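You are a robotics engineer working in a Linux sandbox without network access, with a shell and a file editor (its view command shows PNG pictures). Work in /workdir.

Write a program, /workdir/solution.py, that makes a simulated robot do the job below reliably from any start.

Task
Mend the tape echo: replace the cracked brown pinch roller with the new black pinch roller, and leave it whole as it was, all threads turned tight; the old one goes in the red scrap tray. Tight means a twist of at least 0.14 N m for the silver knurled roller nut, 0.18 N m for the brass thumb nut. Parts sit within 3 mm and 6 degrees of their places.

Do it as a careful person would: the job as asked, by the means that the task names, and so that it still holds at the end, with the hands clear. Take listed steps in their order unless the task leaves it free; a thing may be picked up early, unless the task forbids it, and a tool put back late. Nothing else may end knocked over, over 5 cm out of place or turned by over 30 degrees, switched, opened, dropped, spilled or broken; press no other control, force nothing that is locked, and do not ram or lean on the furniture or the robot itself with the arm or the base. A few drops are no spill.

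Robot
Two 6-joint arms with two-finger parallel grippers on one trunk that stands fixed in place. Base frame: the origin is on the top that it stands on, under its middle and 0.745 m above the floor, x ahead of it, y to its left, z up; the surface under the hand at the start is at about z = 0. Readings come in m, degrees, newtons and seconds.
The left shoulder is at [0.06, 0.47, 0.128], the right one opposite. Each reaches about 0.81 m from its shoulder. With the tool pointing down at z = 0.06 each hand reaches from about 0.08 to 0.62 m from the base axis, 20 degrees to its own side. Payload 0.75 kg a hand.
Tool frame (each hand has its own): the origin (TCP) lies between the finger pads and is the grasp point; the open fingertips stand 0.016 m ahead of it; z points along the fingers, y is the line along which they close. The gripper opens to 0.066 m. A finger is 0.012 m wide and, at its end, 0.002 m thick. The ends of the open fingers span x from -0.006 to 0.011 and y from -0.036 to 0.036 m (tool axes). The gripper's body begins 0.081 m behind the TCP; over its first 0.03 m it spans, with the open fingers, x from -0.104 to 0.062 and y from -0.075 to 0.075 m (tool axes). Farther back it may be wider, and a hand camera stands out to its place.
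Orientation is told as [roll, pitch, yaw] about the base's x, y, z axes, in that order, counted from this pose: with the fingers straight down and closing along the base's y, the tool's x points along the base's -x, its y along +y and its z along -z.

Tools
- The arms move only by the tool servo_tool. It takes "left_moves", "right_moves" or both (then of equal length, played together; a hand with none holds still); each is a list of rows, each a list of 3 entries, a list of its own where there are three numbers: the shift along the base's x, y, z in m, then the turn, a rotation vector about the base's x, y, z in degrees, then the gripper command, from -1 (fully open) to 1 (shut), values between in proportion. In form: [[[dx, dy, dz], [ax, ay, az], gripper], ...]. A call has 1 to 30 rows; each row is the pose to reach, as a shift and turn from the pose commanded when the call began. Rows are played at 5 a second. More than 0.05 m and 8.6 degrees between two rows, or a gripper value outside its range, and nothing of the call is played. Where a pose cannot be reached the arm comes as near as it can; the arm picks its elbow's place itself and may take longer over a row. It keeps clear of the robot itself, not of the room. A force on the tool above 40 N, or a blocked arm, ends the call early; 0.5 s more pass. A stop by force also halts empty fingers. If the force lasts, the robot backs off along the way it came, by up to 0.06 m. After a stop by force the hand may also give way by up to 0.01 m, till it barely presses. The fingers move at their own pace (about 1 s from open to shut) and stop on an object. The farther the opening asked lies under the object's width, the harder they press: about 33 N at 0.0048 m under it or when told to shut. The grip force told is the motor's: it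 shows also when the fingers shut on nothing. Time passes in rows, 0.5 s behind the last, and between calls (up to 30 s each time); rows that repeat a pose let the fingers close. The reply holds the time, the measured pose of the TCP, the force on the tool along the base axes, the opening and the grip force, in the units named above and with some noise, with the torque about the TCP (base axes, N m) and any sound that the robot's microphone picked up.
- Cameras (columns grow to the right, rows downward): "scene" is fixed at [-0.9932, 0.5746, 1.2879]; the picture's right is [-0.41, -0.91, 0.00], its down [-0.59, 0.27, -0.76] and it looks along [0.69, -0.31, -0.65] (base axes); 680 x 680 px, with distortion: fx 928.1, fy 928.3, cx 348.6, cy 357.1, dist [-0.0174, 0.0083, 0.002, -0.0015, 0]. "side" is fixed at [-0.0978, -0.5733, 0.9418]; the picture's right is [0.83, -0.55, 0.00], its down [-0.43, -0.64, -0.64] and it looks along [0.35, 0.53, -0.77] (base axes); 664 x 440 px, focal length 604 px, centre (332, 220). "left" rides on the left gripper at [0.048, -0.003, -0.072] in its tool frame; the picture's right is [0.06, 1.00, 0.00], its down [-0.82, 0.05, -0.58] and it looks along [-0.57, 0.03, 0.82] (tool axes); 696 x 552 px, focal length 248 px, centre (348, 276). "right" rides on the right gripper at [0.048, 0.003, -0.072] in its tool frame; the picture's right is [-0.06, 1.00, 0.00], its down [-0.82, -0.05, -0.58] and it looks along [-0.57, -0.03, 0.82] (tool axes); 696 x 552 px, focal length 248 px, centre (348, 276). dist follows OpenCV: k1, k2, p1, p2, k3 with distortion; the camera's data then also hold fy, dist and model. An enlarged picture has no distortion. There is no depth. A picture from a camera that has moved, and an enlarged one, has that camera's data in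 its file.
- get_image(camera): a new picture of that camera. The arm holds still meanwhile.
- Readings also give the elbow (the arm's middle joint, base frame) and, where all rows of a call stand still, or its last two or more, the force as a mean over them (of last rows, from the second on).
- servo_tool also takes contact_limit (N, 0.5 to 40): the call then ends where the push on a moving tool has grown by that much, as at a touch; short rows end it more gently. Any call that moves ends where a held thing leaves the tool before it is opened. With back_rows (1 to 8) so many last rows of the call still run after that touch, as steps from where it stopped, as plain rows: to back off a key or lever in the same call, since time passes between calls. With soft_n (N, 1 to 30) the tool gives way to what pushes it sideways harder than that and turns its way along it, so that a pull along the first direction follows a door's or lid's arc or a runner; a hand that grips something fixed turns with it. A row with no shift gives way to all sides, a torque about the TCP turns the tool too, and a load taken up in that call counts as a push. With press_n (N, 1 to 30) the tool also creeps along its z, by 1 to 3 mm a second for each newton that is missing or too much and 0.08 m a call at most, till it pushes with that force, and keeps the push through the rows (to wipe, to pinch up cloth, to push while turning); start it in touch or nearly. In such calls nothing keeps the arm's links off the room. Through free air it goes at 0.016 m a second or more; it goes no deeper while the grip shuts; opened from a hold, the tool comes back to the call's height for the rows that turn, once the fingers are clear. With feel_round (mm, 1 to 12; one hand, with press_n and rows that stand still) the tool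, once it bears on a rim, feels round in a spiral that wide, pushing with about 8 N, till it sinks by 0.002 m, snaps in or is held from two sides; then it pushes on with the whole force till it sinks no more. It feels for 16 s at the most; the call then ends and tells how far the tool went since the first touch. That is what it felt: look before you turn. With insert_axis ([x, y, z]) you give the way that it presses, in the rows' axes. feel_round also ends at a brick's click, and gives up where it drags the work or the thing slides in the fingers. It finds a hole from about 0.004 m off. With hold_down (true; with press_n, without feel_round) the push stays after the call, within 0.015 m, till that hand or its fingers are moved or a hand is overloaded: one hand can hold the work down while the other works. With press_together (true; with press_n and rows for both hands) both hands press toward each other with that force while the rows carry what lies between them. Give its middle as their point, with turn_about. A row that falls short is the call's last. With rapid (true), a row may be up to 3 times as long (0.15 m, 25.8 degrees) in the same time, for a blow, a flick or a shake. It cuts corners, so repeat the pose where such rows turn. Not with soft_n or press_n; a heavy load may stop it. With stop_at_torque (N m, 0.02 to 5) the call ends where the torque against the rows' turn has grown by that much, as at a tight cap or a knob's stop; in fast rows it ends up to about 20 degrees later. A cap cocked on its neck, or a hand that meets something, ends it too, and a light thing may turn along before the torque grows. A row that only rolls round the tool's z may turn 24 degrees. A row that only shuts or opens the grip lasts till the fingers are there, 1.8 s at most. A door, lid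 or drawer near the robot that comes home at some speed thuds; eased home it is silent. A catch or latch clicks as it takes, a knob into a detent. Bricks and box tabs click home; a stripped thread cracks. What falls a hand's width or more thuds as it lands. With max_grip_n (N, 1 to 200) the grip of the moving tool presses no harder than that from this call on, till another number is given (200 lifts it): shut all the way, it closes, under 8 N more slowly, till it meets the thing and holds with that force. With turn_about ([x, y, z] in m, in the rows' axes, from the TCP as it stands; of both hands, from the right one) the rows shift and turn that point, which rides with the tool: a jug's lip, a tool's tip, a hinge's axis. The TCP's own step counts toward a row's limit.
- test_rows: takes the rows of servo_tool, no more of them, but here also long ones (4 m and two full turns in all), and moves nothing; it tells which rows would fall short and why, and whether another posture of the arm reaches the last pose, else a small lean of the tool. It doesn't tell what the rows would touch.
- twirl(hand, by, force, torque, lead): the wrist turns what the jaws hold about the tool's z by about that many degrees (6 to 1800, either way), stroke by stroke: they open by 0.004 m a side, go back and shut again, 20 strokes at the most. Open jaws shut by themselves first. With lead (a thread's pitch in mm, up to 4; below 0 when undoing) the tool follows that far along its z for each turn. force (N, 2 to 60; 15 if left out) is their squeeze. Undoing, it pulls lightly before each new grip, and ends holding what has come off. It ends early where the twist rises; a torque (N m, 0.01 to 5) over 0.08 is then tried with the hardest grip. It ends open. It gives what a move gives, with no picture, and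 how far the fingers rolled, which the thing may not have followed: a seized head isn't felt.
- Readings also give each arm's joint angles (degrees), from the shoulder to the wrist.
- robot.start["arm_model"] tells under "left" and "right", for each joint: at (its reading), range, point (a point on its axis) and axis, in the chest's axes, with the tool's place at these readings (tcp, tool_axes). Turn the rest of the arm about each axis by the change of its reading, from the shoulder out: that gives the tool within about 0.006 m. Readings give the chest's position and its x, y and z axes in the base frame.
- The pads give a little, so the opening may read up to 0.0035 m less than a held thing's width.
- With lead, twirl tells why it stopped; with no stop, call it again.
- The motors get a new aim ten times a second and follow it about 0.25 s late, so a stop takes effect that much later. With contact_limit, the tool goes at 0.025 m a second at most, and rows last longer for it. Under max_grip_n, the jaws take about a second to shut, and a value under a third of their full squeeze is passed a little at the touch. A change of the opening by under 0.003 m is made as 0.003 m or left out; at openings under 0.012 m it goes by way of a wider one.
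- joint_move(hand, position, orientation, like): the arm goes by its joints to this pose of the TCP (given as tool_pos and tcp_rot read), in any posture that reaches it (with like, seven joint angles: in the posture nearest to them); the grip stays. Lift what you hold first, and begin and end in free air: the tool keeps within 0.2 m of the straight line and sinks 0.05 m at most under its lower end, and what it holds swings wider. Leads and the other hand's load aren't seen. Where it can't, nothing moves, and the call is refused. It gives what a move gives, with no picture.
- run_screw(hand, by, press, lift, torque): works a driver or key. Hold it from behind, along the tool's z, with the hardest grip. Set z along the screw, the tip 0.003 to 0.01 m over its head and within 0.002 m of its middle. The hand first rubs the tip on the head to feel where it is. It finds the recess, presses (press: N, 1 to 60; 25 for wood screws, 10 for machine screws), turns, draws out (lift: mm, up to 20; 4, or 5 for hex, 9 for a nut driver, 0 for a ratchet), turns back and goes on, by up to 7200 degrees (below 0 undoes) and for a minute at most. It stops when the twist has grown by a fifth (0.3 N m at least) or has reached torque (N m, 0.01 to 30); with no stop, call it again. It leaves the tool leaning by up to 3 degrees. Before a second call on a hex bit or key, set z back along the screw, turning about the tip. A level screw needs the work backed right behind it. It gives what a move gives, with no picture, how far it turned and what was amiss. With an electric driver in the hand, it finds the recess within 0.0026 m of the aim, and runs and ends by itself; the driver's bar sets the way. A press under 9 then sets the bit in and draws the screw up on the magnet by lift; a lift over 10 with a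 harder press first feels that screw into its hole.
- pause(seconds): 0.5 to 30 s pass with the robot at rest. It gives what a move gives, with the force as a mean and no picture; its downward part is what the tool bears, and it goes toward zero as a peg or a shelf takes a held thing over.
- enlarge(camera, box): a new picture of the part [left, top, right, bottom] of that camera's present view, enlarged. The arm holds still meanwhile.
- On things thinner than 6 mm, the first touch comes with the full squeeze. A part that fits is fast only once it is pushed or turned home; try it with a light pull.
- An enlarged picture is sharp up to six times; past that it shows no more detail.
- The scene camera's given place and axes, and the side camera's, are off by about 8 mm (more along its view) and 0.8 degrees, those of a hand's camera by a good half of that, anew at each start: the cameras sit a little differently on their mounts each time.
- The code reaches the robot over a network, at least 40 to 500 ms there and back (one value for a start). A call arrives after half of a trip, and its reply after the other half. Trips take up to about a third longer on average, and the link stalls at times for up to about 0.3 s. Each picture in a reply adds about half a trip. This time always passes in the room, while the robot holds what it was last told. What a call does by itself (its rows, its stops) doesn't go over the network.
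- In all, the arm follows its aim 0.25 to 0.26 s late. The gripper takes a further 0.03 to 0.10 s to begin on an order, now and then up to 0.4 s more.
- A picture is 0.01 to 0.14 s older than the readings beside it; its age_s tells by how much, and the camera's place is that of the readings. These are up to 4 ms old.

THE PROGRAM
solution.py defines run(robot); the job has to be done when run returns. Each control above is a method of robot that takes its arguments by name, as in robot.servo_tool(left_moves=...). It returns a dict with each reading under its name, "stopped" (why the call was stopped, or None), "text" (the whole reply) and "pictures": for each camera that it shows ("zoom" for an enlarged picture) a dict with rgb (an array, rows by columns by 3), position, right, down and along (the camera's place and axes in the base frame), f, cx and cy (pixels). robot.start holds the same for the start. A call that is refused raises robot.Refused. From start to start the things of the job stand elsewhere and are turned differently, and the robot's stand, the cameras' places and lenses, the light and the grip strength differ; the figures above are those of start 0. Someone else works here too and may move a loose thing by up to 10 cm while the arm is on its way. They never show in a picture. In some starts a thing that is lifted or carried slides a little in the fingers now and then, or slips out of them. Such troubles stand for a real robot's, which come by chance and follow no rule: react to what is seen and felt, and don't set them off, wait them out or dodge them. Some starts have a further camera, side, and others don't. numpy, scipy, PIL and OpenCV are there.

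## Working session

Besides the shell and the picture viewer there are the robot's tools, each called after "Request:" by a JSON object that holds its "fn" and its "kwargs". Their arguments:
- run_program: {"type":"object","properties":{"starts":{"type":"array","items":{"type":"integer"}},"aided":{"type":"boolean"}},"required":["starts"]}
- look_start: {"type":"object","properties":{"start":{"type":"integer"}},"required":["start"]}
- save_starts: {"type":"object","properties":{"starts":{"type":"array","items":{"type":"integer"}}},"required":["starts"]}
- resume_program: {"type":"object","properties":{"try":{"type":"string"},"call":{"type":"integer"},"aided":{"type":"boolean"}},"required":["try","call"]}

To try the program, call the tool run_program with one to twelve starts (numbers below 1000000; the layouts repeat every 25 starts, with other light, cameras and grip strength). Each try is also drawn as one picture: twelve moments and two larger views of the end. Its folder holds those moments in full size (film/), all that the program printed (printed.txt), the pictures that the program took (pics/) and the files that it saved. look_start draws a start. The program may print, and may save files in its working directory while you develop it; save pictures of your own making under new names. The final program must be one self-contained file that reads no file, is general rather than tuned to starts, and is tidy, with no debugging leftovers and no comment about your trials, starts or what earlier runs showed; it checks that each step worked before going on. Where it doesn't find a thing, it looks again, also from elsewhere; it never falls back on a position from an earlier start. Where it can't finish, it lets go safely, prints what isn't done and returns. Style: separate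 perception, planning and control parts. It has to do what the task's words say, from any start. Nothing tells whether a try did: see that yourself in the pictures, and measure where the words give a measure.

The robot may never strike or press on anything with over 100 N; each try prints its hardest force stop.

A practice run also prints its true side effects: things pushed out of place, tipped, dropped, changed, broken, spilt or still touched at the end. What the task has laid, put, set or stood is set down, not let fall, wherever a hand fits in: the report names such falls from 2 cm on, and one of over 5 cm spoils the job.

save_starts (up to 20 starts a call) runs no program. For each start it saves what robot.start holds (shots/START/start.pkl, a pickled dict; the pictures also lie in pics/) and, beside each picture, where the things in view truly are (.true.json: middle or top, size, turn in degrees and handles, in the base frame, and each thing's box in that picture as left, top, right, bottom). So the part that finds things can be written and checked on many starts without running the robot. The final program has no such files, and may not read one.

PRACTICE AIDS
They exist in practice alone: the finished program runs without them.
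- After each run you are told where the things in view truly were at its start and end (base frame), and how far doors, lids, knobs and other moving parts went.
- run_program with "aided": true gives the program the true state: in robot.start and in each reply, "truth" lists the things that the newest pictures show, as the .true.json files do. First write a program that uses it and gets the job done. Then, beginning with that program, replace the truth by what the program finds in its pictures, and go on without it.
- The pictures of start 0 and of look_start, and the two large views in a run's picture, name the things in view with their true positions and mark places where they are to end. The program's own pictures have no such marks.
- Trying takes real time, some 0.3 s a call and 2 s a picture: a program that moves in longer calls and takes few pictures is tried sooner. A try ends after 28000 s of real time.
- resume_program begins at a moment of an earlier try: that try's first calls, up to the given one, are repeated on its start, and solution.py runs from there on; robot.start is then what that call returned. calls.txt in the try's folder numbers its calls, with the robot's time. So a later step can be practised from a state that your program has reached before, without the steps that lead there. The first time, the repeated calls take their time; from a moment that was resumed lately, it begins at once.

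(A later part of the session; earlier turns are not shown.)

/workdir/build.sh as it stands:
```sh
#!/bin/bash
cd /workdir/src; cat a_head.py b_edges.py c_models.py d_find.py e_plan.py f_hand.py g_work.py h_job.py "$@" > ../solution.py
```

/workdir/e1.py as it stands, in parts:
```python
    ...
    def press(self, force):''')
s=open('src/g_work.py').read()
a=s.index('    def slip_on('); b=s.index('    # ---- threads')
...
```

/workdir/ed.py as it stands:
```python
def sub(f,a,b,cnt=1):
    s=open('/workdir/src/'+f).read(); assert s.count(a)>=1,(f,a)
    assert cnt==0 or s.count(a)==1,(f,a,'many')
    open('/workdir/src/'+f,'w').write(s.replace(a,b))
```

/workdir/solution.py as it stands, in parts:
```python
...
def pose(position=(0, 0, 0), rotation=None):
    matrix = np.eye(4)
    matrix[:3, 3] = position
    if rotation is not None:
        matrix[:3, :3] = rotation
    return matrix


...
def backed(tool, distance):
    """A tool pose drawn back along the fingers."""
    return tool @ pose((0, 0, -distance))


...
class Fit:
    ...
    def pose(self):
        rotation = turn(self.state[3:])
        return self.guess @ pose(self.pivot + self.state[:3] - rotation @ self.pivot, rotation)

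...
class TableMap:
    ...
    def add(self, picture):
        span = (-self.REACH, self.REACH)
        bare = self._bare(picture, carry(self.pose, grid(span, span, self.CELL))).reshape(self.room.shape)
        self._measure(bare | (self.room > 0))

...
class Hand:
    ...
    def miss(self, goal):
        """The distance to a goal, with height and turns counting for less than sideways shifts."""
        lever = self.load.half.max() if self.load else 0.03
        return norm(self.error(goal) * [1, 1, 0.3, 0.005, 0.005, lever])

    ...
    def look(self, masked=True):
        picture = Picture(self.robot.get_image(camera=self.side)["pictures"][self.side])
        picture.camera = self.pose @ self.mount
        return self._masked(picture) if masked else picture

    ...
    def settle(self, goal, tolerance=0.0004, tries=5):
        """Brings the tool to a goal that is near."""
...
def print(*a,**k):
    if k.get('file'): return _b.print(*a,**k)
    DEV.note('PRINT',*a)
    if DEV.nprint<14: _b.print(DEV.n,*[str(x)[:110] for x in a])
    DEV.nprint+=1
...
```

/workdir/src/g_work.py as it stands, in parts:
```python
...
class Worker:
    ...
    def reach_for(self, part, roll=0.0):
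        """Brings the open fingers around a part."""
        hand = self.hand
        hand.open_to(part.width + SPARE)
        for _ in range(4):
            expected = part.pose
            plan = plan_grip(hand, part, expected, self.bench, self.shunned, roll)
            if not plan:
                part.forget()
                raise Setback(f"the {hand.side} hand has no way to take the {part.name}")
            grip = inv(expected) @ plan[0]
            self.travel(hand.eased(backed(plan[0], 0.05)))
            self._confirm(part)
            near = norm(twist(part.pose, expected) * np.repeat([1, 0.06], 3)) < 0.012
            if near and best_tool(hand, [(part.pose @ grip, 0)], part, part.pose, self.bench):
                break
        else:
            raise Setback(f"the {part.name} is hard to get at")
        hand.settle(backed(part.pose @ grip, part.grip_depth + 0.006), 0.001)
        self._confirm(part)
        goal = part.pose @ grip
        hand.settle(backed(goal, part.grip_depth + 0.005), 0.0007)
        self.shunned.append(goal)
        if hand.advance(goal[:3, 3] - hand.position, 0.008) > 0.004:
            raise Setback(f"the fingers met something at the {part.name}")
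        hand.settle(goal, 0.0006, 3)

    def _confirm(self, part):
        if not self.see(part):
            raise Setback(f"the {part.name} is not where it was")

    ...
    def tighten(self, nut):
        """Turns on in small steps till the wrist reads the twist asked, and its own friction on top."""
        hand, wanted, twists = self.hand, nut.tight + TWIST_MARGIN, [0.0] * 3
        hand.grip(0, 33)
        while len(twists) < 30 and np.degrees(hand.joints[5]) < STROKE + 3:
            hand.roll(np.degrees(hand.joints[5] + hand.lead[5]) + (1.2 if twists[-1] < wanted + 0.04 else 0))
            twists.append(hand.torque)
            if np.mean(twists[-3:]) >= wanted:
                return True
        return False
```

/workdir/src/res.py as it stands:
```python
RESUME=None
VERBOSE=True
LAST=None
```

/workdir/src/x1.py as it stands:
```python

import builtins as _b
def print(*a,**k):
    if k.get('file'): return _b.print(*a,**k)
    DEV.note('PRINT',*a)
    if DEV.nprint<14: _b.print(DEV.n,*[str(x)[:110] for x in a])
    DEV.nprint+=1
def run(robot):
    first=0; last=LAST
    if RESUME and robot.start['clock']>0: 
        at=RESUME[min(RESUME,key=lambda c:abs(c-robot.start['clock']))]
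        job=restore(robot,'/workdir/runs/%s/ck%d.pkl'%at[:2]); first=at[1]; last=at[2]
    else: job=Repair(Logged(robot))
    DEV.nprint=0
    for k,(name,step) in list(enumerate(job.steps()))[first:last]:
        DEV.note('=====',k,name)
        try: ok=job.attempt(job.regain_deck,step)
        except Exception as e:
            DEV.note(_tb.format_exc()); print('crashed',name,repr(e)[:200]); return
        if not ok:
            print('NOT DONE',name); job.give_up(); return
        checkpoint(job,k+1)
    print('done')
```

```bash
cd /workdir && cat > /tmp/p1.py <<'EOF'
import sys; sys.path.insert(0,'/workdir')
from ed import sub
sub('src/g_work.py','''        self._confirm(part)
        goal = part.pose @ grip
        hand.settle(backed(goal, part.grip_depth + 0.005), 0.0007)
        self.shunned.append(goal)
''','''        goal = self._centre_over(part, grip)
        self.shunned.append(goal)
''')
sub('src/g_work.py','''    def _confirm(self, part):
''','''    def _centre_over(self, part, grip):
        """Centres the fingers just over a grip on a part, and gives that grip's pose.

        The joints' backlash may swallow a big correction, so that is checked by another look.
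        """
        for _ in range(4):
            self._confirm(part)
            over = backed(part.pose @ grip, part.grip_depth + 0.005)
            correction = self.hand.miss(over)
            self.hand.settle(over, 0.0007)
            if correction < 0.003:
                break
        return part.pose @ grip

    def _confirm(self, part):
''')
sub('src/g_work.py','''            if np.mean(twists[-3:]) >= wanted:
                return True
''','''            if np.mean(twists[-3:]) >= wanted:
                print(f"The {nut.name} is tight: the wrist reads {np.mean(twists[-3:]):.2f} N m.")
                return True
''')
EOF
cat ed.py; python3 /tmp/p1.py; grep -n "_centre_over" src/g_work.py; ./build.sh; awk 'length>120{print FILENAME": "FNR": "length}' solution.py; python3 -m pyflakes solution.py 2>&1 | head; python3 - <<'EOF'
import ast,re
s=open('/workdir/solution.py').read()
t=ast.parse(s)
names=set()
for n in ast.walk(t):
    if isinstance(n,(ast.FunctionDef,ast.ClassDef)): names.add(n.name)
    if isinstance(n,ast.Assign):
        for x in n.targets:
            for y in ast.walk(x):
                if isinstance(y,ast.Name) and y.id.isupper(): names.add(y.id)
                if isinstance(y,ast.Attribute): names.add(y.attr)
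print([n for n in names if len(re.findall(r'\b'+n+r'\b',s))<2])
print(len(s.splitlines()))
EOF
grep -h "PRINT Setback" runs/03[0-5]_*/trace.txt | sed 's/.*PRINT //' | sort | uniq -c | sort -rn | head -30
```

```text
def sub(f,a,b,cnt=1):
    s=open('/workdir/src/'+f).read(); assert s.count(a)>=1,(f,a)
    assert cnt==0 or s.count(a)==1,(f,a,'many')
    open('/workdir/src/'+f,'w').write(s.replace(a,b))
python3.13: No module named pyflakes
[]
2064
      9 Setback: there is no room to lay the left brass thumb nut aside
      9 Setback: something is in the way of the old roller
      5 Setback: the fingers met something at the new roller
      4 Setback: the tape echo is not where it was
      4 Setback: the right hand has no way to take the right brass thumb nut
      3 Setback: the right brass thumb nut slipped out of the fingers
      3 Setback: the left brass thumb nut slipped out of the fingers
      2 Setback: the right hand has no way to take the left brass thumb nut
      2 Setback: the lid slipped out of the fingers
      2 Setback: the lid is not where it was
      2 Setback: the fingers met something at the lid
      2 Setback: the fingers did not close on the lid
      1 Setback: the right brass thumb nut has tipped in the fingers
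      1 Setback: the new roller is not where it was
      1 Setback: the left brass thumb nut has tipped in the fingers
      1 Setback: the head cover did not snap home
      1 Setback: the fingers did not close on the left brass thumb nut
      1 Setback: stopped in row 9 (right hand): the held thing left the tool; the commanded pose is now the measured one
      1 Setback: stopped in row 1 (right hand): the held thing left the tool; the commanded pose is now the measured oneTraceback (most recent call last):
  File "/tmp/p1.py", line 3, in <module>
    sub('src/g_work.py','''        self._confirm(part)
    ~~~^^^^^^^^^^^^^^^^^^^^^^^^^^^^^^^^^^^^^^^^^^^^^^^
            goal = part.pose @ grip
            ^^^^^^^^^^^^^^^^^^^^^^^
    ...<3 lines>...
            self.shunned.append(goal)
            ^^^^^^^^^^^^^^^^^^^^^^^^^
    ''')
    ^^^^
  File "/workdir/ed.py", line 2, in sub
    s=open('/workdir/src/'+f).read(); assert s.count(a)>=1,(f,a)
      ~~~~^^^^^^^^^^^^^^^^^^^
FileNotFoundError: [Errno 2] No such file or directory: '/workdir/src/src/g_work.py'
```

```bash
cd /workdir && sed -i "s#'src/g_work.py'#'g_work.py'#" /tmp/p1.py && python3 /tmp/p1.py; grep -n "_centre_over" src/g_work.py; ./build.sh; awk 'length>120{print FILENAME": "FNR": "length}' solution.py; for d in runs/03[045]_*; do n=$(grep -c "PRINT Setback" $d/trace.txt); [ $n -gt 0 ] && echo "$d: $(grep 'PRINT Setback' $d/trace.txt | head -2 | sed 's/ *PRINT Setback: / /' | cut -c1-80 | tr '\n' '|')"; done; head -5 runs/035_start93/calls.txt | cut -c1-250; ls runs/035_start93 | head -40; df -h /workdir | tail -1
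```

```text
258:        goal = self._centre_over(part, grip)
264:    def _centre_over(self, part, grip):
runs/030_start28: 956 1856s the left brass thumb nut has tipped in the fingers|959 1861s there is no room to lay the left brass thumb nut aside|
runs/030_start29: 371 698s the new roller is not where it was|
runs/030_start30: 864 1438s the fingers did not close on the left brass thumb nut|
runs/030_start35: 618 1246s the right brass thumb nut slipped out of the fingers|624 1253s the right hand has no way to take the right brass thumb nut|
runs/030_start37: 698 1268s stopped in row 1 (right hand): the held thing left the tool; the comma|
runs/030_start43: 362 747s the fingers met something at the new roller|386 788s the fingers met something at the new roller|
runs/034_start58: 751 1568s the left brass thumb nut slipped out of the fingers|
runs/034_start63: 103 236s stopped in row 9 (right hand): the held thing left the tool; the comman|410 844s something is in the way of the old roller|
runs/034_start68: 600 1173s the tape echo is not where it was|636 1244s the tape echo is not where it was|
runs/035_start85: 591 1120s the head cover did not snap home|670 1239s the right brass thumb nut slipped out of the fingers|
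runs/035_start87: 805 1360s the left brass thumb nut slipped out of the fingers|
runs/035_start93: 564 1209s the lid slipped out of the fingers|585 1248s the fingers met something at the lid|
1 1.0 s joint_move
2 3.9 s servo_tool
3 4.4 s get_image
4 5.9 s joint_move
5 9.1 s servo_tool
calls.txt
ck1.pkl
ck10.pkl
ck11.pkl
ck12.pkl
ck13.pkl
ck14.pkl
ck15.pkl
ck16.pkl
ck17.pkl
ck18.pkl
ck2.pkl
ck3.pkl
ck4.pkl
ck5.pkl
ck6.pkl
ck7.pkl
ck8.pkl
ck9.pkl
film
film.png
log.pkl
pics
printed.txt
solution.py
trace.txt
/dev/vda        252G  8.1G   74G  10% /
```

```bash
cd /workdir && ./build.sh dev.py res.py x1.py && cp -r src old/src_036 && python3 -c "import ast;ast.parse(open('solution.py').read())"
```

```text
(no output)
```

Request:
{"fn": "run_program", "kwargs": {"starts": [100,103,106,107,108,110,111,113,115,117,118,119]}}

```text
start 100: the program ran to its end; ended at 1444 s after 771 calls; force stops 0; side effects: none; picture: runs/036_start100/film.png
truly, at the start (base frame, m): tape echo deck middle [0.181, -0.021, 0.069], turned -105.0 degrees; new black pinch roller middle [0.212, -0.237, 0.017], turned 105.0 degrees; green deck lid middle [0.205, -0.027, 0.109], turned -105.0 degrees; brass thumb nut middle [0.224, 0.047, 0.13], turned -105.0 degrees; brass thumb nut middle [0.185, -0.1, 0.131], turned -105.0 degrees; echo scrap top [0.178, 0.313, 0.004], turned -78.0 degrees; tape echo leaflet middle [0.473, -0.26, 0.133], turned -72.0 degrees; red scrap tray middle [0.178, 0.313, 0.015], turned -78.0 degrees; spare part board middle [0.172, -0.24, 0.009], turned -81.0 degrees
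truly, at the end (base frame, m): tape echo deck middle [0.181, -0.021, 0.069], turned -105.0 degrees; new black pinch roller middle [0.199, -0.05, 0.081], turned 126.0 degrees; green deck lid middle [0.205, -0.026, 0.109], turned -105.0 degrees; brass thumb nut middle [0.224, 0.047, 0.13], turned -81.0 degrees; brass thumb nut middle [0.185, -0.1, 0.131], turned -81.0 degrees; cracked brown pinch roller middle [0.18, 0.313, 0.011], turned -69.0 degrees; echo scrap top [0.179, 0.312, 0.004], turned -78.0 degrees; tape echo leaflet middle [0.473, -0.26, 0.133], turned -72.0 degrees; red scrap tray middle [0.179, 0.312, 0.015], turned -78.0 degrees; yellow tour t-shirt middle [0.307, 0.636, 0.031], its own corners (two of the hem, then the upper outer ends) [[0.318, 0.604, 0.009], [0.325, 0.63, 0.001], [0.393, 0.694, 0.001], [0.207, 0.609, 0.002]], the middle of its top edge [0.29, 0.679, 0.002], 21% lying open; spare part board middle [0.171, -0.24, 0.009], turned -81.0 degrees
514 The silver roller nut is tight: the wrist reads 0.23 N m.
678 The right brass thumb nut is tight: the wrist reads 0.30 N m.
763 The left brass thumb nut is tight: the wrist reads 0.27 N m.
771 done

start 103: the program ran to its end; ended at 1337 s after 757 calls; force stops 0; side effects: none; picture: runs/036_start103/film.png
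truly, at the start (base frame, m): tape echo deck middle [0.26, -0.183, 0.069], turned -112.0 degrees; new black pinch roller middle [0.196, -0.451, 0.014], turned 72.0 degrees; green deck lid middle [0.283, -0.192, 0.109], turned -112.0 degrees; brass thumb nut middle [0.311, -0.121, 0.13], turned -112.0 degrees; brass thumb nut middle [0.254, -0.263, 0.131], turned -112.0 degrees; echo scrap top [0.216, 0.141, 0.004], turned -75.0 degrees; yellow tour t-shirt middle [0.356, 0.486, 0.031], its own corners (two of the hem, then the upper outer ends) [[0.368, 0.454, 0.009], [0.375, 0.48, 0.001], [0.443, 0.544, 0.001], [0.257, 0.459, 0.002]], the middle of its top edge [0.34, 0.53, 0.002], 21% lying open; spare part board middle [0.242, -0.405, 0.009], turned -85.0 degrees; tape echo leaflet middle [0.574, -0.387, 0.133], turned -102.0 degrees
truly, at the end (base frame, m): tape echo deck middle [0.26, -0.183, 0.069], turned -112.0 degrees; new black pinch roller middle [0.273, -0.214, 0.081], turned -165.0 degrees; white spacer collar middle [0.274, -0.214, 0.093], turned -147.0 degrees; green deck lid middle [0.282, -0.191, 0.109], turned -112.0 degrees; silver knurled roller nut middle [0.274, -0.214, 0.104], turned -61.0 degrees; black head cover middle [0.283, -0.192, 0.093], turned -112.0 degrees; brass thumb nut middle [0.311, -0.121, 0.13], turned -52.0 degrees; brass thumb nut middle [0.254, -0.263, 0.131], turned -47.0 degrees; cracked brown pinch roller middle [0.221, 0.134, 0.011], turned -104.0 degrees; echo scrap top [0.217, 0.14, 0.004], turned -75.0 degrees; yellow tour t-shirt middle [0.356, 0.486, 0.031], its own corners (two of the hem, then the upper outer ends) [[0.368, 0.454, 0.009], [0.375, 0.48, 0.001], [0.443, 0.544, 0.001], [0.257, 0.459, 0.002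]], the middle of its top edge [0.34, 0.53, 0.002], 21% lying open; spare part board middle [0.242, -0.405, 0.009], turned -85.0 degrees; tape echo leaflet middle [0.574, -0.387, 0.133], turned -102.0 degrees; red scrap tray middle [0.217, 0.14, 0.015], turned -75.0 degrees
524 The silver roller nut is tight: the wrist reads 0.23 N m.
677 The right brass thumb nut is tight: the wrist reads 0.28 N m.
750 The left brass thumb nut is tight: the wrist reads 0.28 N m.
757 done

start 106: the program ran to its end; ended at 1368 s after 775 calls; force stops 0; side effects: none; picture: runs/036_start106/film.png
truly, at the start (base frame, m): tape echo deck middle [0.205, -0.172, 0.069], turned -67.0 degrees; new black pinch roller middle [0.21, -0.451, 0.015], turned 107.0 degrees; green deck lid middle [0.227, -0.163, 0.109], turned -67.0 degrees; brass thumb nut middle [0.197, -0.093, 0.13], turned -67.0 degrees; brass thumb nut middle [0.256, -0.233, 0.131], turned -67.0 degrees; echo scrap top [0.245, 0.169, 0.004], turned -101.0 degrees; tape echo leaflet middle [0.539, -0.386, 0.133], turned -93.0 degrees; yellow tour t-shirt middle [0.357, 0.486, 0.031], its own corners (two of the hem, then the upper outer ends) [[0.368, 0.454, 0.009], [0.375, 0.48, 0.001], [0.443, 0.544, 0.001], [0.257, 0.458, 0.002]], the middle of its top edge [0.34, 0.529, 0.002], 21% lying open; spare part board middle [0.244, -0.403, 0.009], turned -92.0 degrees; red scrap tray middle [0.245, 0.169, 0.015], turned -101.0 degrees
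truly, at the end (base frame, m): tape echo deck middle [0.205, -0.172, 0.069], turned -67.0 degrees; new black pinch roller middle [0.236, -0.184, 0.081], turned 118.0 degrees; green deck lid middle [0.228, -0.163, 0.109], turned -67.0 degrees; black head cover middle [0.227, -0.163, 0.093], turned -67.0 degrees; brass thumb nut middle [0.197, -0.093, 0.13], turned -33.0 degrees; brass thumb nut middle [0.257, -0.233, 0.131], turned -13.0 degrees; cracked brown pinch roller middle [0.245, 0.168, 0.011], turned -96.0 degrees; echo scrap top [0.246, 0.167, 0.004], turned -101.0 degrees; yellow tour t-shirt middle [0.357, 0.486, 0.031], its own corners (two of the hem, then the upper outer ends) [[0.368, 0.454, 0.009], [0.375, 0.48, 0.001], [0.443, 0.544, 0.001], [0.257, 0.458, 0.002]], the middle of its top edge [0.34, 0.529, 0.002], 21% lying open; spare part board middle [0.244, -0.403, 0.009], turned -92.0 degrees; tape echo leaflet middle [0.539, -0.386, 0.133], turned -93.0 degrees; red scrap tray middle [0.246, 0.167, 0.015], turned -101.0 degrees
527 The silver roller nut is tight: the wrist reads 0.23 N m.
697 The right brass thumb nut is tight: the wrist reads 0.29 N m.
768 The left brass thumb nut is tight: the wrist reads 0.30 N m.
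775 done

start 107: the program ran to its end; ended at 1485 s after 839 calls; force stops 0; side effects: none; picture: runs/036_start107/film.png
truly, at the start (base frame, m): tape echo deck middle [0.272, -0.15, 0.069], turned -53.0 degrees; new black pinch roller middle [0.296, -0.352, 0.013], turned 121.0 degrees; green deck lid middle [0.291, -0.135, 0.109], turned -53.0 degrees; brass thumb nut middle [0.245, -0.075, 0.13], turned -53.0 degrees; brass thumb nut middle [0.337, -0.196, 0.131], turned -53.0 degrees; echo scrap top [0.278, 0.166, 0.004], turned -62.0 degrees; yellow tour t-shirt middle [0.357, 0.486, 0.031], its own corners (two of the hem, then the upper outer ends) [[0.368, 0.454, 0.009], [0.375, 0.48, 0.001], [0.443, 0.544, 0.001], [0.257, 0.458, 0.002]], the middle of its top edge [0.34, 0.529, 0.002], 21% lying open; tape echo leaflet middle [0.542, -0.341, 0.133], turned -91.0 degrees; spare part board middle [0.245, -0.4, 0.009], turned -90.0 degrees; red scrap tray middle [0.278, 0.166, 0.015], turned -62.0 degrees
truly, at the end (base frame, m): tape echo deck middle [0.272, -0.15, 0.069], turned -53.0 degrees; new black pinch roller middle [0.306, -0.155, 0.081], turned 165.0 degrees; white spacer collar middle [0.306, -0.154, 0.093], turned -96.0 degrees; green deck lid middle [0.291, -0.137, 0.109], turned -53.0 degrees; silver knurled roller nut middle [0.306, -0.154, 0.104], turned -5.0 degrees; black head cover middle [0.291, -0.135, 0.093], turned -53.0 degrees; brass thumb nut middle [0.245, -0.075, 0.13], turned -7.0 degrees; brass thumb nut middle [0.337, -0.196, 0.131], turned 18.0 degrees; cracked brown pinch roller middle [0.278, 0.167, 0.011], turned -102.0 degrees; echo scrap top [0.279, 0.165, 0.004], turned -62.0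 degrees; yellow tour t-shirt middle [0.357, 0.486, 0.031], its own corners (two of the hem, then the upper outer ends) [[0.368, 0.454, 0.009], [0.375, 0.48, 0.001], [0.443, 0.544, 0.001], [0.257, 0.458, 0.002]], the middle of its top edge [0.34, 0.529, 0.002], 21% lying open; spare part board middle [0.245, -0.4, 0.009], turned -90.0 degrees; tape echo leaflet middle [0.542, -0.341, 0.133], turned -91.0 degrees; red scrap tray middle [0.279, 0.165, 0.015], turned -62.0 degrees
561 The silver roller nut is tight: the wrist reads 0.24 N m.
738 The right brass thumb nut is tight: the wrist reads 0.29 N m.
832 The left brass thumb nut is tight: the wrist reads 0.27 N m.
839 done

start 108: the program ran to its end; ended at 1526 s after 877 calls; force stops 0; side effects: none; picture: runs/036_start108/film.png
truly, at the start (base frame, m): tape echo deck middle [0.203, -0.131, 0.069], turned -67.0 degrees; new black pinch roller middle [0.196, -0.348, 0.013], turned 43.0 degrees; green deck lid middle [0.225, -0.122, 0.109], turned -67.0 degrees; brass thumb nut middle [0.196, -0.052, 0.13], turned -67.0 degrees; brass thumb nut middle [0.255, -0.192, 0.131], turned -67.0 degrees; echo scrap top [0.213, 0.156, 0.004], turned -80.0 degrees; yellow tour t-shirt middle [0.357, 0.486, 0.031], its own corners (two of the hem, then the upper outer ends) [[0.368, 0.454, 0.009], [0.375, 0.48, 0.001], [0.443, 0.544, 0.001], [0.257, 0.458, 0.002]], the middle of its top edge [0.34, 0.529, 0.002], 21% lying open; spare part board middle [0.248, -0.392, 0.009], turned -91.0 degrees; tape echo leaflet middle [0.573, -0.33, 0.133], turned -92.0 degrees
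truly, at the end (base frame, m): tape echo deck middle [0.203, -0.131, 0.069], turned -67.0 degrees; new black pinch roller middle [0.234, -0.144, 0.081], turned 114.0 degrees; white spacer collar middle [0.235, -0.144, 0.093], turned -76.0 degrees; green deck lid middle [0.225, -0.123, 0.109], turned -67.0 degrees; black head cover middle [0.225, -0.122, 0.093], turned -67.0 degrees; brass thumb nut middle [0.196, -0.052, 0.131], turned -37.0 degrees; brass thumb nut middle [0.255, -0.192, 0.131], turned -14.0 degrees; cracked brown pinch roller middle [0.214, 0.157, 0.011], turned -104.0 degrees; echo scrap top [0.214, 0.155, 0.004], turned -80.0 degrees; yellow tour t-shirt middle [0.357, 0.486, 0.031], its own corners (two of the hem, then the upper outer ends) [[0.368, 0.454, 0.009], [0.375, 0.48, 0.001], [0.443, 0.544, 0.001], [0.257, 0.458, 0.002]], the middle of its top edge [0.34, 0.529, 0.002], 21% lying open; spare part board middle [0.248, -0.392, 0.009], turned -91.0 degrees; tape echo leaflet middle [0.573, -0.33, 0.133], turned -92.0 degrees; red scrap tray middle [0.214, 0.155, 0.015], turned -80.0 degrees
552 The silver roller nut is tight: the wrist reads 0.23 N m.
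789 The right brass thumb nut is tight: the wrist reads 0.28 N m.
870 The left brass thumb nut is tight: the wrist reads 0.28 N m.
877 done

start 110: the program ran to its end; ended at 1365 s after 746 calls; force stops 0; side effects: none; picture: runs/036_start110/film.png
truly, at the start (base frame, m): tape echo deck middle [0.324, -0.221, 0.069], turned -110.0 degrees; new black pinch roller middle [0.243, -0.501, 0.015], turned 119.0 degrees; green deck lid middle [0.347, -0.229, 0.109], turned -110.0 degrees; brass thumb nut middle [0.373, -0.158, 0.13], turned -110.0 degrees; brass thumb nut middle [0.32, -0.3, 0.131], turned -110.0 degrees; echo scrap top [0.23, 0.077, 0.004], turned -105.0 degrees; yellow tour t-shirt middle [0.357, 0.436, 0.031], its own corners (two of the hem, then the upper outer ends) [[0.368, 0.404, 0.009], [0.375, 0.43, 0.001], [0.443, 0.494, 0.001], [0.257, 0.408, 0.002]], the middle of its top edge [0.34, 0.479, 0.002], 21% lying open; tape echo leaflet middle [0.571, -0.393, 0.133], turned -89.0 degrees; spare part board middle [0.245, -0.449, 0.009], turned -75.0 degrees
truly, at the end (base frame, m): tape echo deck middle [0.324, -0.22, 0.069], turned -110.0 degrees; new black pinch roller middle [0.338, -0.252, 0.081], turned -174.0 degrees; white spacer collar middle [0.339, -0.252, 0.093], turned -119.0 degrees; green deck lid middle [0.347, -0.229, 0.109], turned -110.0 degrees; brass thumb nut middle [0.373, -0.158, 0.13], turned -72.0 degrees; brass thumb nut middle [0.321, -0.3, 0.131], turned -64.0 degrees; cracked brown pinch roller middle [0.232, 0.075, 0.011], turned -81.0 degrees; echo scrap top [0.231, 0.078, 0.004], turned -105.0 degrees; yellow tour t-shirt middle [0.357, 0.436, 0.031], its own corners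 (two of the hem, then the upper outer ends) [[0.368, 0.404, 0.009], [0.375, 0.43, 0.001], [0.443, 0.494, 0.001], [0.257, 0.408, 0.002]], the middle of its top edge [0.34, 0.479, 0.002], 21% lying open; spare part board middle [0.245, -0.449, 0.009], turned -75.0 degrees; tape echo leaflet middle [0.571, -0.393, 0.133], turned -89.0 degrees
508 The silver roller nut is tight: the wrist reads 0.24 N m.
658 The right brass thumb nut is tight: the wrist reads 0.31 N m.
739 The left brass thumb nut is tight: the wrist reads 0.30 N m.
746 done

start 111: the program ran to its end; ended at 1430 s after 754 calls; force stops 0; side effects: none; picture: runs/036_start111/film.png
truly, at the start (base frame, m): tape echo deck middle [0.288, -0.176, 0.069], turned -67.0 degrees; new black pinch roller middle [0.254, -0.443, 0.017], turned -172.0 degrees; green deck lid middle [0.31, -0.166, 0.109], turned -67.0 degrees; brass thumb nut middle [0.28, -0.096, 0.13], turned -67.0 degrees; brass thumb nut middle [0.34, -0.236, 0.131], turned -67.0 degrees; echo scrap top [0.269, 0.139, 0.004], turned -87.0 degrees; yellow tour t-shirt middle [0.357, 0.486, 0.031], its own corners (two of the hem, then the upper outer ends) [[0.368, 0.454, 0.009], [0.375, 0.48, 0.001], [0.443, 0.544, 0.001], [0.257, 0.458, 0.002]], the middle of its top edge [0.34, 0.529, 0.002], 21% lying open; spare part board middle [0.231, -0.407, 0.009], turned -101.0 degrees; tape echo leaflet middle [0.587, -0.411, 0.133], turned -100.0 degrees
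truly, at the end (base frame, m): tape echo deck middle [0.288, -0.175, 0.069], turned -67.0 degrees; new black pinch roller middle [0.319, -0.188, 0.081], turned -109.0 degrees; green deck lid middle [0.309, -0.166, 0.109], turned -66.0 degrees; silver knurled roller nut middle [0.32, -0.188, 0.104], turned 15.0 degrees; brass thumb nut middle [0.28, -0.096, 0.131], turned -16.0 degrees; brass thumb nut middle [0.34, -0.236, 0.131], turned -23.0 degrees; cracked brown pinch roller middle [0.27, 0.138, 0.011], turned -117.0 degrees; echo scrap top [0.27, 0.137, 0.004], turned -87.0 degrees; yellow tour t-shirt middle [0.357, 0.486, 0.031], its own corners (two of the hem, then the upper outer ends) [[0.368, 0.454, 0.009], [0.375, 0.48, 0.001], [0.443, 0.544, 0.001], [0.257, 0.458, 0.002]], the middle of its top edge [0.34, 0.529, 0.002], 21% lying open; spare part board middle [0.231, -0.406, 0.009], turned -101.0 degrees; tape echo leaflet middle [0.587, -0.411, 0.133], turned -100.0 degrees; red scrap tray middle [0.27, 0.137, 0.015], turned -87.0 degrees
510 The silver roller nut is tight: the wrist reads 0.24 N m.
670 The right brass thumb nut is tight: the wrist reads 0.28 N m.
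747 The left brass thumb nut is tight: the wrist reads 0.29 N m.
754 done

start 113: the program ran to its end; ended at 1394 s after 781 calls; force stops 0; side effects: none; picture: runs/036_start113/film.png
truly, at the start (base frame, m): tape echo deck middle [0.253, -0.157, 0.069], turned -102.0 degrees; new black pinch roller middle [0.231, -0.439, 0.017], turned -3.0 degrees; green deck lid middle [0.277, -0.162, 0.109], turned -102.0 degrees; brass thumb nut middle [0.293, -0.087, 0.13], turned -102.0 degrees; brass thumb nut middle [0.261, -0.236, 0.131], turned -102.0 degrees; echo scrap top [0.234, 0.099, 0.004], turned -53.0 degrees; tape echo leaflet middle [0.49, -0.378, 0.133], turned -89.0 degrees; yellow tour t-shirt middle [0.357, 0.436, 0.031], its own corners (two of the hem, then the upper outer ends) [[0.368, 0.404, 0.009], [0.375, 0.43, 0.001], [0.443, 0.494, 0.001], [0.257, 0.408, 0.002]], the middle of its top edge [0.34, 0.479, 0.002], 21% lying open; spare part board middle [0.239, -0.41, 0.009], turned -86.0 degrees
truly, at the end (base frame, m): tape echo deck middle [0.253, -0.157, 0.069], turned -102.0 degrees; new black pinch roller middle [0.272, -0.186, 0.081], turned 37.0 degrees; green deck lid middle [0.278, -0.161, 0.109], turned -102.0 degrees; silver knurled roller nut middle [0.272, -0.185, 0.104], turned -46.0 degrees; brass thumb nut middle [0.293, -0.088, 0.13], turned -41.0 degrees; brass thumb nut middle [0.26, -0.236, 0.131], turned -51.0 degrees; cracked brown pinch roller middle [0.237, 0.098, 0.011], turned -99.0 degrees; echo scrap top [0.235, 0.097, 0.004], turned -53.0 degrees; yellow tour t-shirt middle [0.357, 0.436, 0.031], its own corners (two of the hem, then the upper outer ends) [[0.368, 0.404,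 0.009], [0.375, 0.43, 0.001], [0.443, 0.494, 0.001], [0.257, 0.408, 0.002]], the middle of its top edge [0.34, 0.479, 0.002], 21% lying open; tape echo leaflet middle [0.49, -0.378, 0.133], turned -89.0 degrees; spare part board middle [0.239, -0.409, 0.009], turned -86.0 degrees; red scrap tray middle [0.235, 0.097, 0.015], turned -53.0 degrees
524 The silver roller nut is tight: the wrist reads 0.25 N m.
691 The right brass thumb nut is tight: the wrist reads 0.28 N m.
774 The left brass thumb nut is tight: the wrist reads 0.29 N m.
781 done

start 115: the program ran to its end; ended at 1731 s after 943 calls; force stops 0; side effects: none; picture: runs/036_start115/film.png
truly, at the start (base frame, m): tape echo deck middle [0.253, -0.074, 0.069], turned -73.0 degrees; new black pinch roller middle [0.241, -0.305, 0.017], turned 38.0 degrees; green deck lid middle [0.276, -0.067, 0.109], turned -73.0 degrees; brass thumb nut middle [0.254, 0.006, 0.13], turned -73.0 degrees; brass thumb nut middle [0.299, -0.14, 0.131], turned -73.0 degrees; echo scrap top [0.24, 0.202, 0.004], turned -86.0 degrees; red scrap tray middle [0.24, 0.202, 0.015], turned -86.0 degrees; spare part board middle [0.196, -0.323, 0.009], turned -100.0 degrees; tape echo leaflet middle [0.573, -0.359, 0.133], turned -98.0 degrees
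truly, at the end (base frame, m): tape echo deck middle [0.253, -0.074, 0.069], turned -73.0 degrees; new black pinch roller middle [0.283, -0.09, 0.081], turned 63.0 degrees; white spacer collar middle [0.283, -0.09, 0.093], turned -79.0 degrees; green deck lid middle [0.276, -0.067, 0.109], turned -73.0 degrees; silver knurled roller nut middle [0.284, -0.09, 0.104], turned 8.0 degrees; brass thumb nut middle [0.254, 0.006, 0.13], turned -46.0 degrees; brass thumb nut middle [0.299, -0.14, 0.131], turned -29.0 degrees; cracked brown pinch roller middle [0.24, 0.202, 0.011], turned -106.0 degrees; echo scrap top [0.24, 0.202, 0.004], turned -86.0 degrees; yellow tour t-shirt middle [0.356, 0.536, 0.031], its own corners (two of the hem, then the upper outer ends) [[0.368, 0.504, 0.009], [0.375, 0.53, 0.001], [0.443, 0.594, 0.001], [0.257, 0.509, 0.002]], the middle of its top edge [0.34, 0.58, 0.002], 21% lying open; spare part board middle [0.195, -0.324, 0.009], turned -100.0 degrees; tape echo leaflet middle [0.573, -0.359, 0.133], turned -98.0 degrees; red scrap tray middle [0.24, 0.202, 0.015], turned -86.0 degrees
531 The silver roller nut is tight: the wrist reads 0.25 N m.
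621 Setback: the lid slipped out of the fingers
735 The right brass thumb nut is tight: the wrist reads 0.32 N m.
936 The left brass thumb nut is tight: the wrist reads 0.28 N m.
943 done

start 117: the program ran to its end; ended at 1533 s after 786 calls; force stops 0; side effects: none; picture: runs/036_start117/film.png
truly, at the start (base frame, m): tape echo deck middle [0.187, -0.173, 0.069], turned -87.0 degrees; new black pinch roller middle [0.291, -0.396, 0.013], turned 93.0 degrees; green deck lid middle [0.211, -0.172, 0.109], turned -87.0 degrees; brass thumb nut middle [0.207, -0.096, 0.13], turned -87.0 degrees; brass thumb nut middle [0.216, -0.248, 0.131], turned -87.0 degrees; echo scrap top [0.269, 0.164, 0.004], turned -113.0 degrees; yellow tour t-shirt middle [0.357, 0.486, 0.031], its own corners (two of the hem, then the upper outer ends) [[0.368, 0.454, 0.009], [0.375, 0.48, 0.001], [0.443, 0.544, 0.001], [0.257, 0.458, 0.002]], the middle of its top edge [0.34, 0.529, 0.002], 21% lying open; spare part board middle [0.236, -0.387, 0.009], turned -84.0 degrees; tape echo leaflet middle [0.517, -0.305, 0.133], turned -83.0 degrees; red scrap tray middle [0.269, 0.164, 0.015], turned -113.0 degrees
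truly, at the end (base frame, m): tape echo deck middle [0.188, -0.173, 0.069], turned -87.0 degrees; new black pinch roller middle [0.213, -0.196, 0.081], turned 142.0 degrees; green deck lid middle [0.212, -0.171, 0.109], turned -86.0 degrees; black head cover middle [0.212, -0.172, 0.093], turned -87.0 degrees; brass thumb nut middle [0.207, -0.096, 0.13], turned -51.0 degrees; brass thumb nut middle [0.216, -0.248, 0.131], turned -38.0 degrees; cracked brown pinch roller middle [0.27, 0.161, 0.011], turned -64.0 degrees; echo scrap top [0.27, 0.162, 0.004], turned -113.0 degrees; yellow tour t-shirt middle [0.357, 0.486, 0.031], its own corners (two of the hem, then the upper outer ends) [[0.368, 0.454, 0.009], [0.375, 0.48, 0.001], [0.443, 0.544, 0.001], [0.257, 0.458, 0.002]], the middle of its top edge [0.34, 0.529, 0.002], 21% lying open; spare part board middle [0.236, -0.387, 0.009], turned -84.0 degrees; tape echo leaflet middle [0.517, -0.305, 0.133], turned -83.0 degrees; red scrap tray middle [0.27, 0.162, 0.015], turned -113.0 degrees
538 The silver roller nut is tight: the wrist reads 0.23 N m.
706 The right brass thumb nut is tight: the wrist reads 0.30 N m.
779 The left brass thumb nut is tight: the wrist reads 0.27 N m.
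786 done

start 118: the program ran to its end; ended at 1129 s after 432 calls; force stops 0; side effects: none; picture: runs/036_start118/film.png
truly, at the start (base frame, m): tape echo deck middle [0.189, -0.179, 0.069], turned -65.0 degrees; new black pinch roller middle [0.19, -0.421, 0.017], turned -145.0 degrees; green deck lid middle [0.211, -0.169, 0.109], turned -65.0 degrees; brass thumb nut middle [0.178, -0.1, 0.13], turned -65.0 degrees; brass thumb nut middle [0.243, -0.238, 0.131], turned -65.0 degrees; echo scrap top [0.205, 0.122, 0.004], turned -109.0 degrees; spare part board middle [0.231, -0.403, 0.009], turned -88.0 degrees; yellow tour t-shirt middle [0.357, 0.486, 0.031], its own corners (two of the hem, then the upper outer ends) [[0.368, 0.454, 0.009], [0.375, 0.48, 0.001], [0.443, 0.544, 0.001], [0.257, 0.458, 0.002]], the middle of its top edge [0.34, 0.529, 0.002], 21% lying open; tape echo leaflet middle [0.553, -0.421, 0.133], turned -101.0 degrees
truly, at the end (base frame, m): tape echo deck middle [0.189, -0.179, 0.069], turned -65.0 degrees; new black pinch roller middle [0.19, -0.421, 0.017], turned -145.0 degrees; green deck lid middle [0.211, -0.17, 0.109], turned -64.0 degrees; brass thumb nut middle [0.161, -0.259, 0.076], turned 139.0 degrees; brass thumb nut middle [0.181, -0.302, 0.076], turned -140.0 degrees; echo scrap top [0.205, 0.122, 0.004], turned -109.0 degrees; yellow tour t-shirt middle [0.357, 0.486, 0.031], its own corners (two of the hem, then the upper outer ends) [[0.368, 0.454, 0.009], [0.375, 0.48, 0.001], [0.443, 0.544, 0.001], [0.257, 0.458, 0.002]], the middle of its top edge [0.34, 0.529, 0.002], 21% lying open; spare part board middle [0.231, -0.403, 0.009], turned -88.0 degrees; tape echo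 leaflet middle [0.553, -0.421, 0.133], turned -101.0 degrees; red scrap tray middle [0.205, 0.122, 0.015], turned -109.0 degrees
truly, parts that move: red floor lamp switch turns from -7 (shut) to 7 (open) degrees: 7 at the start, 7 to 7 on the way, 7 at the end; fret press ram slides from 0 (shut) to 40 (open) mm: -0 at the start, -0 to -0 on the way, -0 at the end; fret press lever turns from 0 (shut) to 60 (open) degrees: -0 at the start, -0 to -0 on the way, -0 at the end
171 Setback: the lid slipped out of the fingers
218 Setback: the lid is not in sight
264 Setback: the lid is not in sight
310 Setback: the lid is not in sight
356 Setback: the lid is not in sight
401 Setback: the right hand has no way to take the lid
405 Setback: the right hand has no way to take the lid
419 Setback: the right hand has no way to take the lid
431 Setback: the right hand has no way to take the lid
431 NOT DONE take off the lid

start 119: the program ran to its end; ended at 1710 s after 858 calls; force stops 0; side effects: none; picture: runs/036_start119/film.png
truly, at the start (base frame, m): tape echo deck middle [0.258, -0.091, 0.069], turned -91.0 degrees; new black pinch roller middle [0.222, -0.323, 0.014], turned 50.0 degrees; green deck lid middle [0.282, -0.091, 0.109], turned -91.0 degrees; brass thumb nut middle [0.283, -0.015, 0.13], turned -91.0 degrees; brass thumb nut middle [0.281, -0.167, 0.131], turned -91.0 degrees; echo scrap top [0.261, 0.199, 0.004], turned -115.0 degrees; red scrap tray middle [0.261, 0.199, 0.015], turned -115.0 degrees; spare part board middle [0.243, -0.368, 0.009], turned -66.0 degrees; tape echo leaflet middle [0.527, -0.392, 0.133], turned -77.0 degrees
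truly, at the end (base frame, m): tape echo deck middle [0.258, -0.091, 0.069], turned -91.0 degrees; new black pinch roller middle [0.281, -0.115, 0.081], turned 18.0 degrees; white spacer collar middle [0.282, -0.115, 0.093], turned -111.0 degrees; green deck lid middle [0.282, -0.091, 0.109], turned -91.0 degrees; silver knurled roller nut middle [0.282, -0.115, 0.104], turned -29.0 degrees; brass thumb nut middle [0.283, -0.015, 0.13], turned -43.0 degrees; brass thumb nut middle [0.281, -0.167, 0.131], turned -48.0 degrees; cracked brown pinch roller middle [0.259, 0.199, 0.011], turned -75.0 degrees; echo scrap top [0.261, 0.199, 0.004], turned -115.0 degrees; yellow tour t-shirt middle [0.357, 0.536, 0.031], its own corners (two of the hem, then the upper outer ends) [[0.368, 0.504, 0.009], [0.375, 0.53, 0.001], [0.443, 0.594, 0.001], [0.257, 0.508, 0.002]], the middle of its top edge [0.34, 0.579, 0.002], 21% lying open; tape echo leaflet middle [0.527, -0.392, 0.133], turned -77.0 degrees; spare part board middle [0.243, -0.369, 0.009], turned -66.0 degrees; red scrap tray middle [0.261, 0.199, 0.015], turned -115.0 degrees
534 The silver roller nut is tight: the wrist reads 0.23 N m.
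723 The right brass thumb nut is tight: the wrist reads 0.28 N m.
851 The left brass thumb nut is tight: the wrist reads 0.30 N m.
858 done
```

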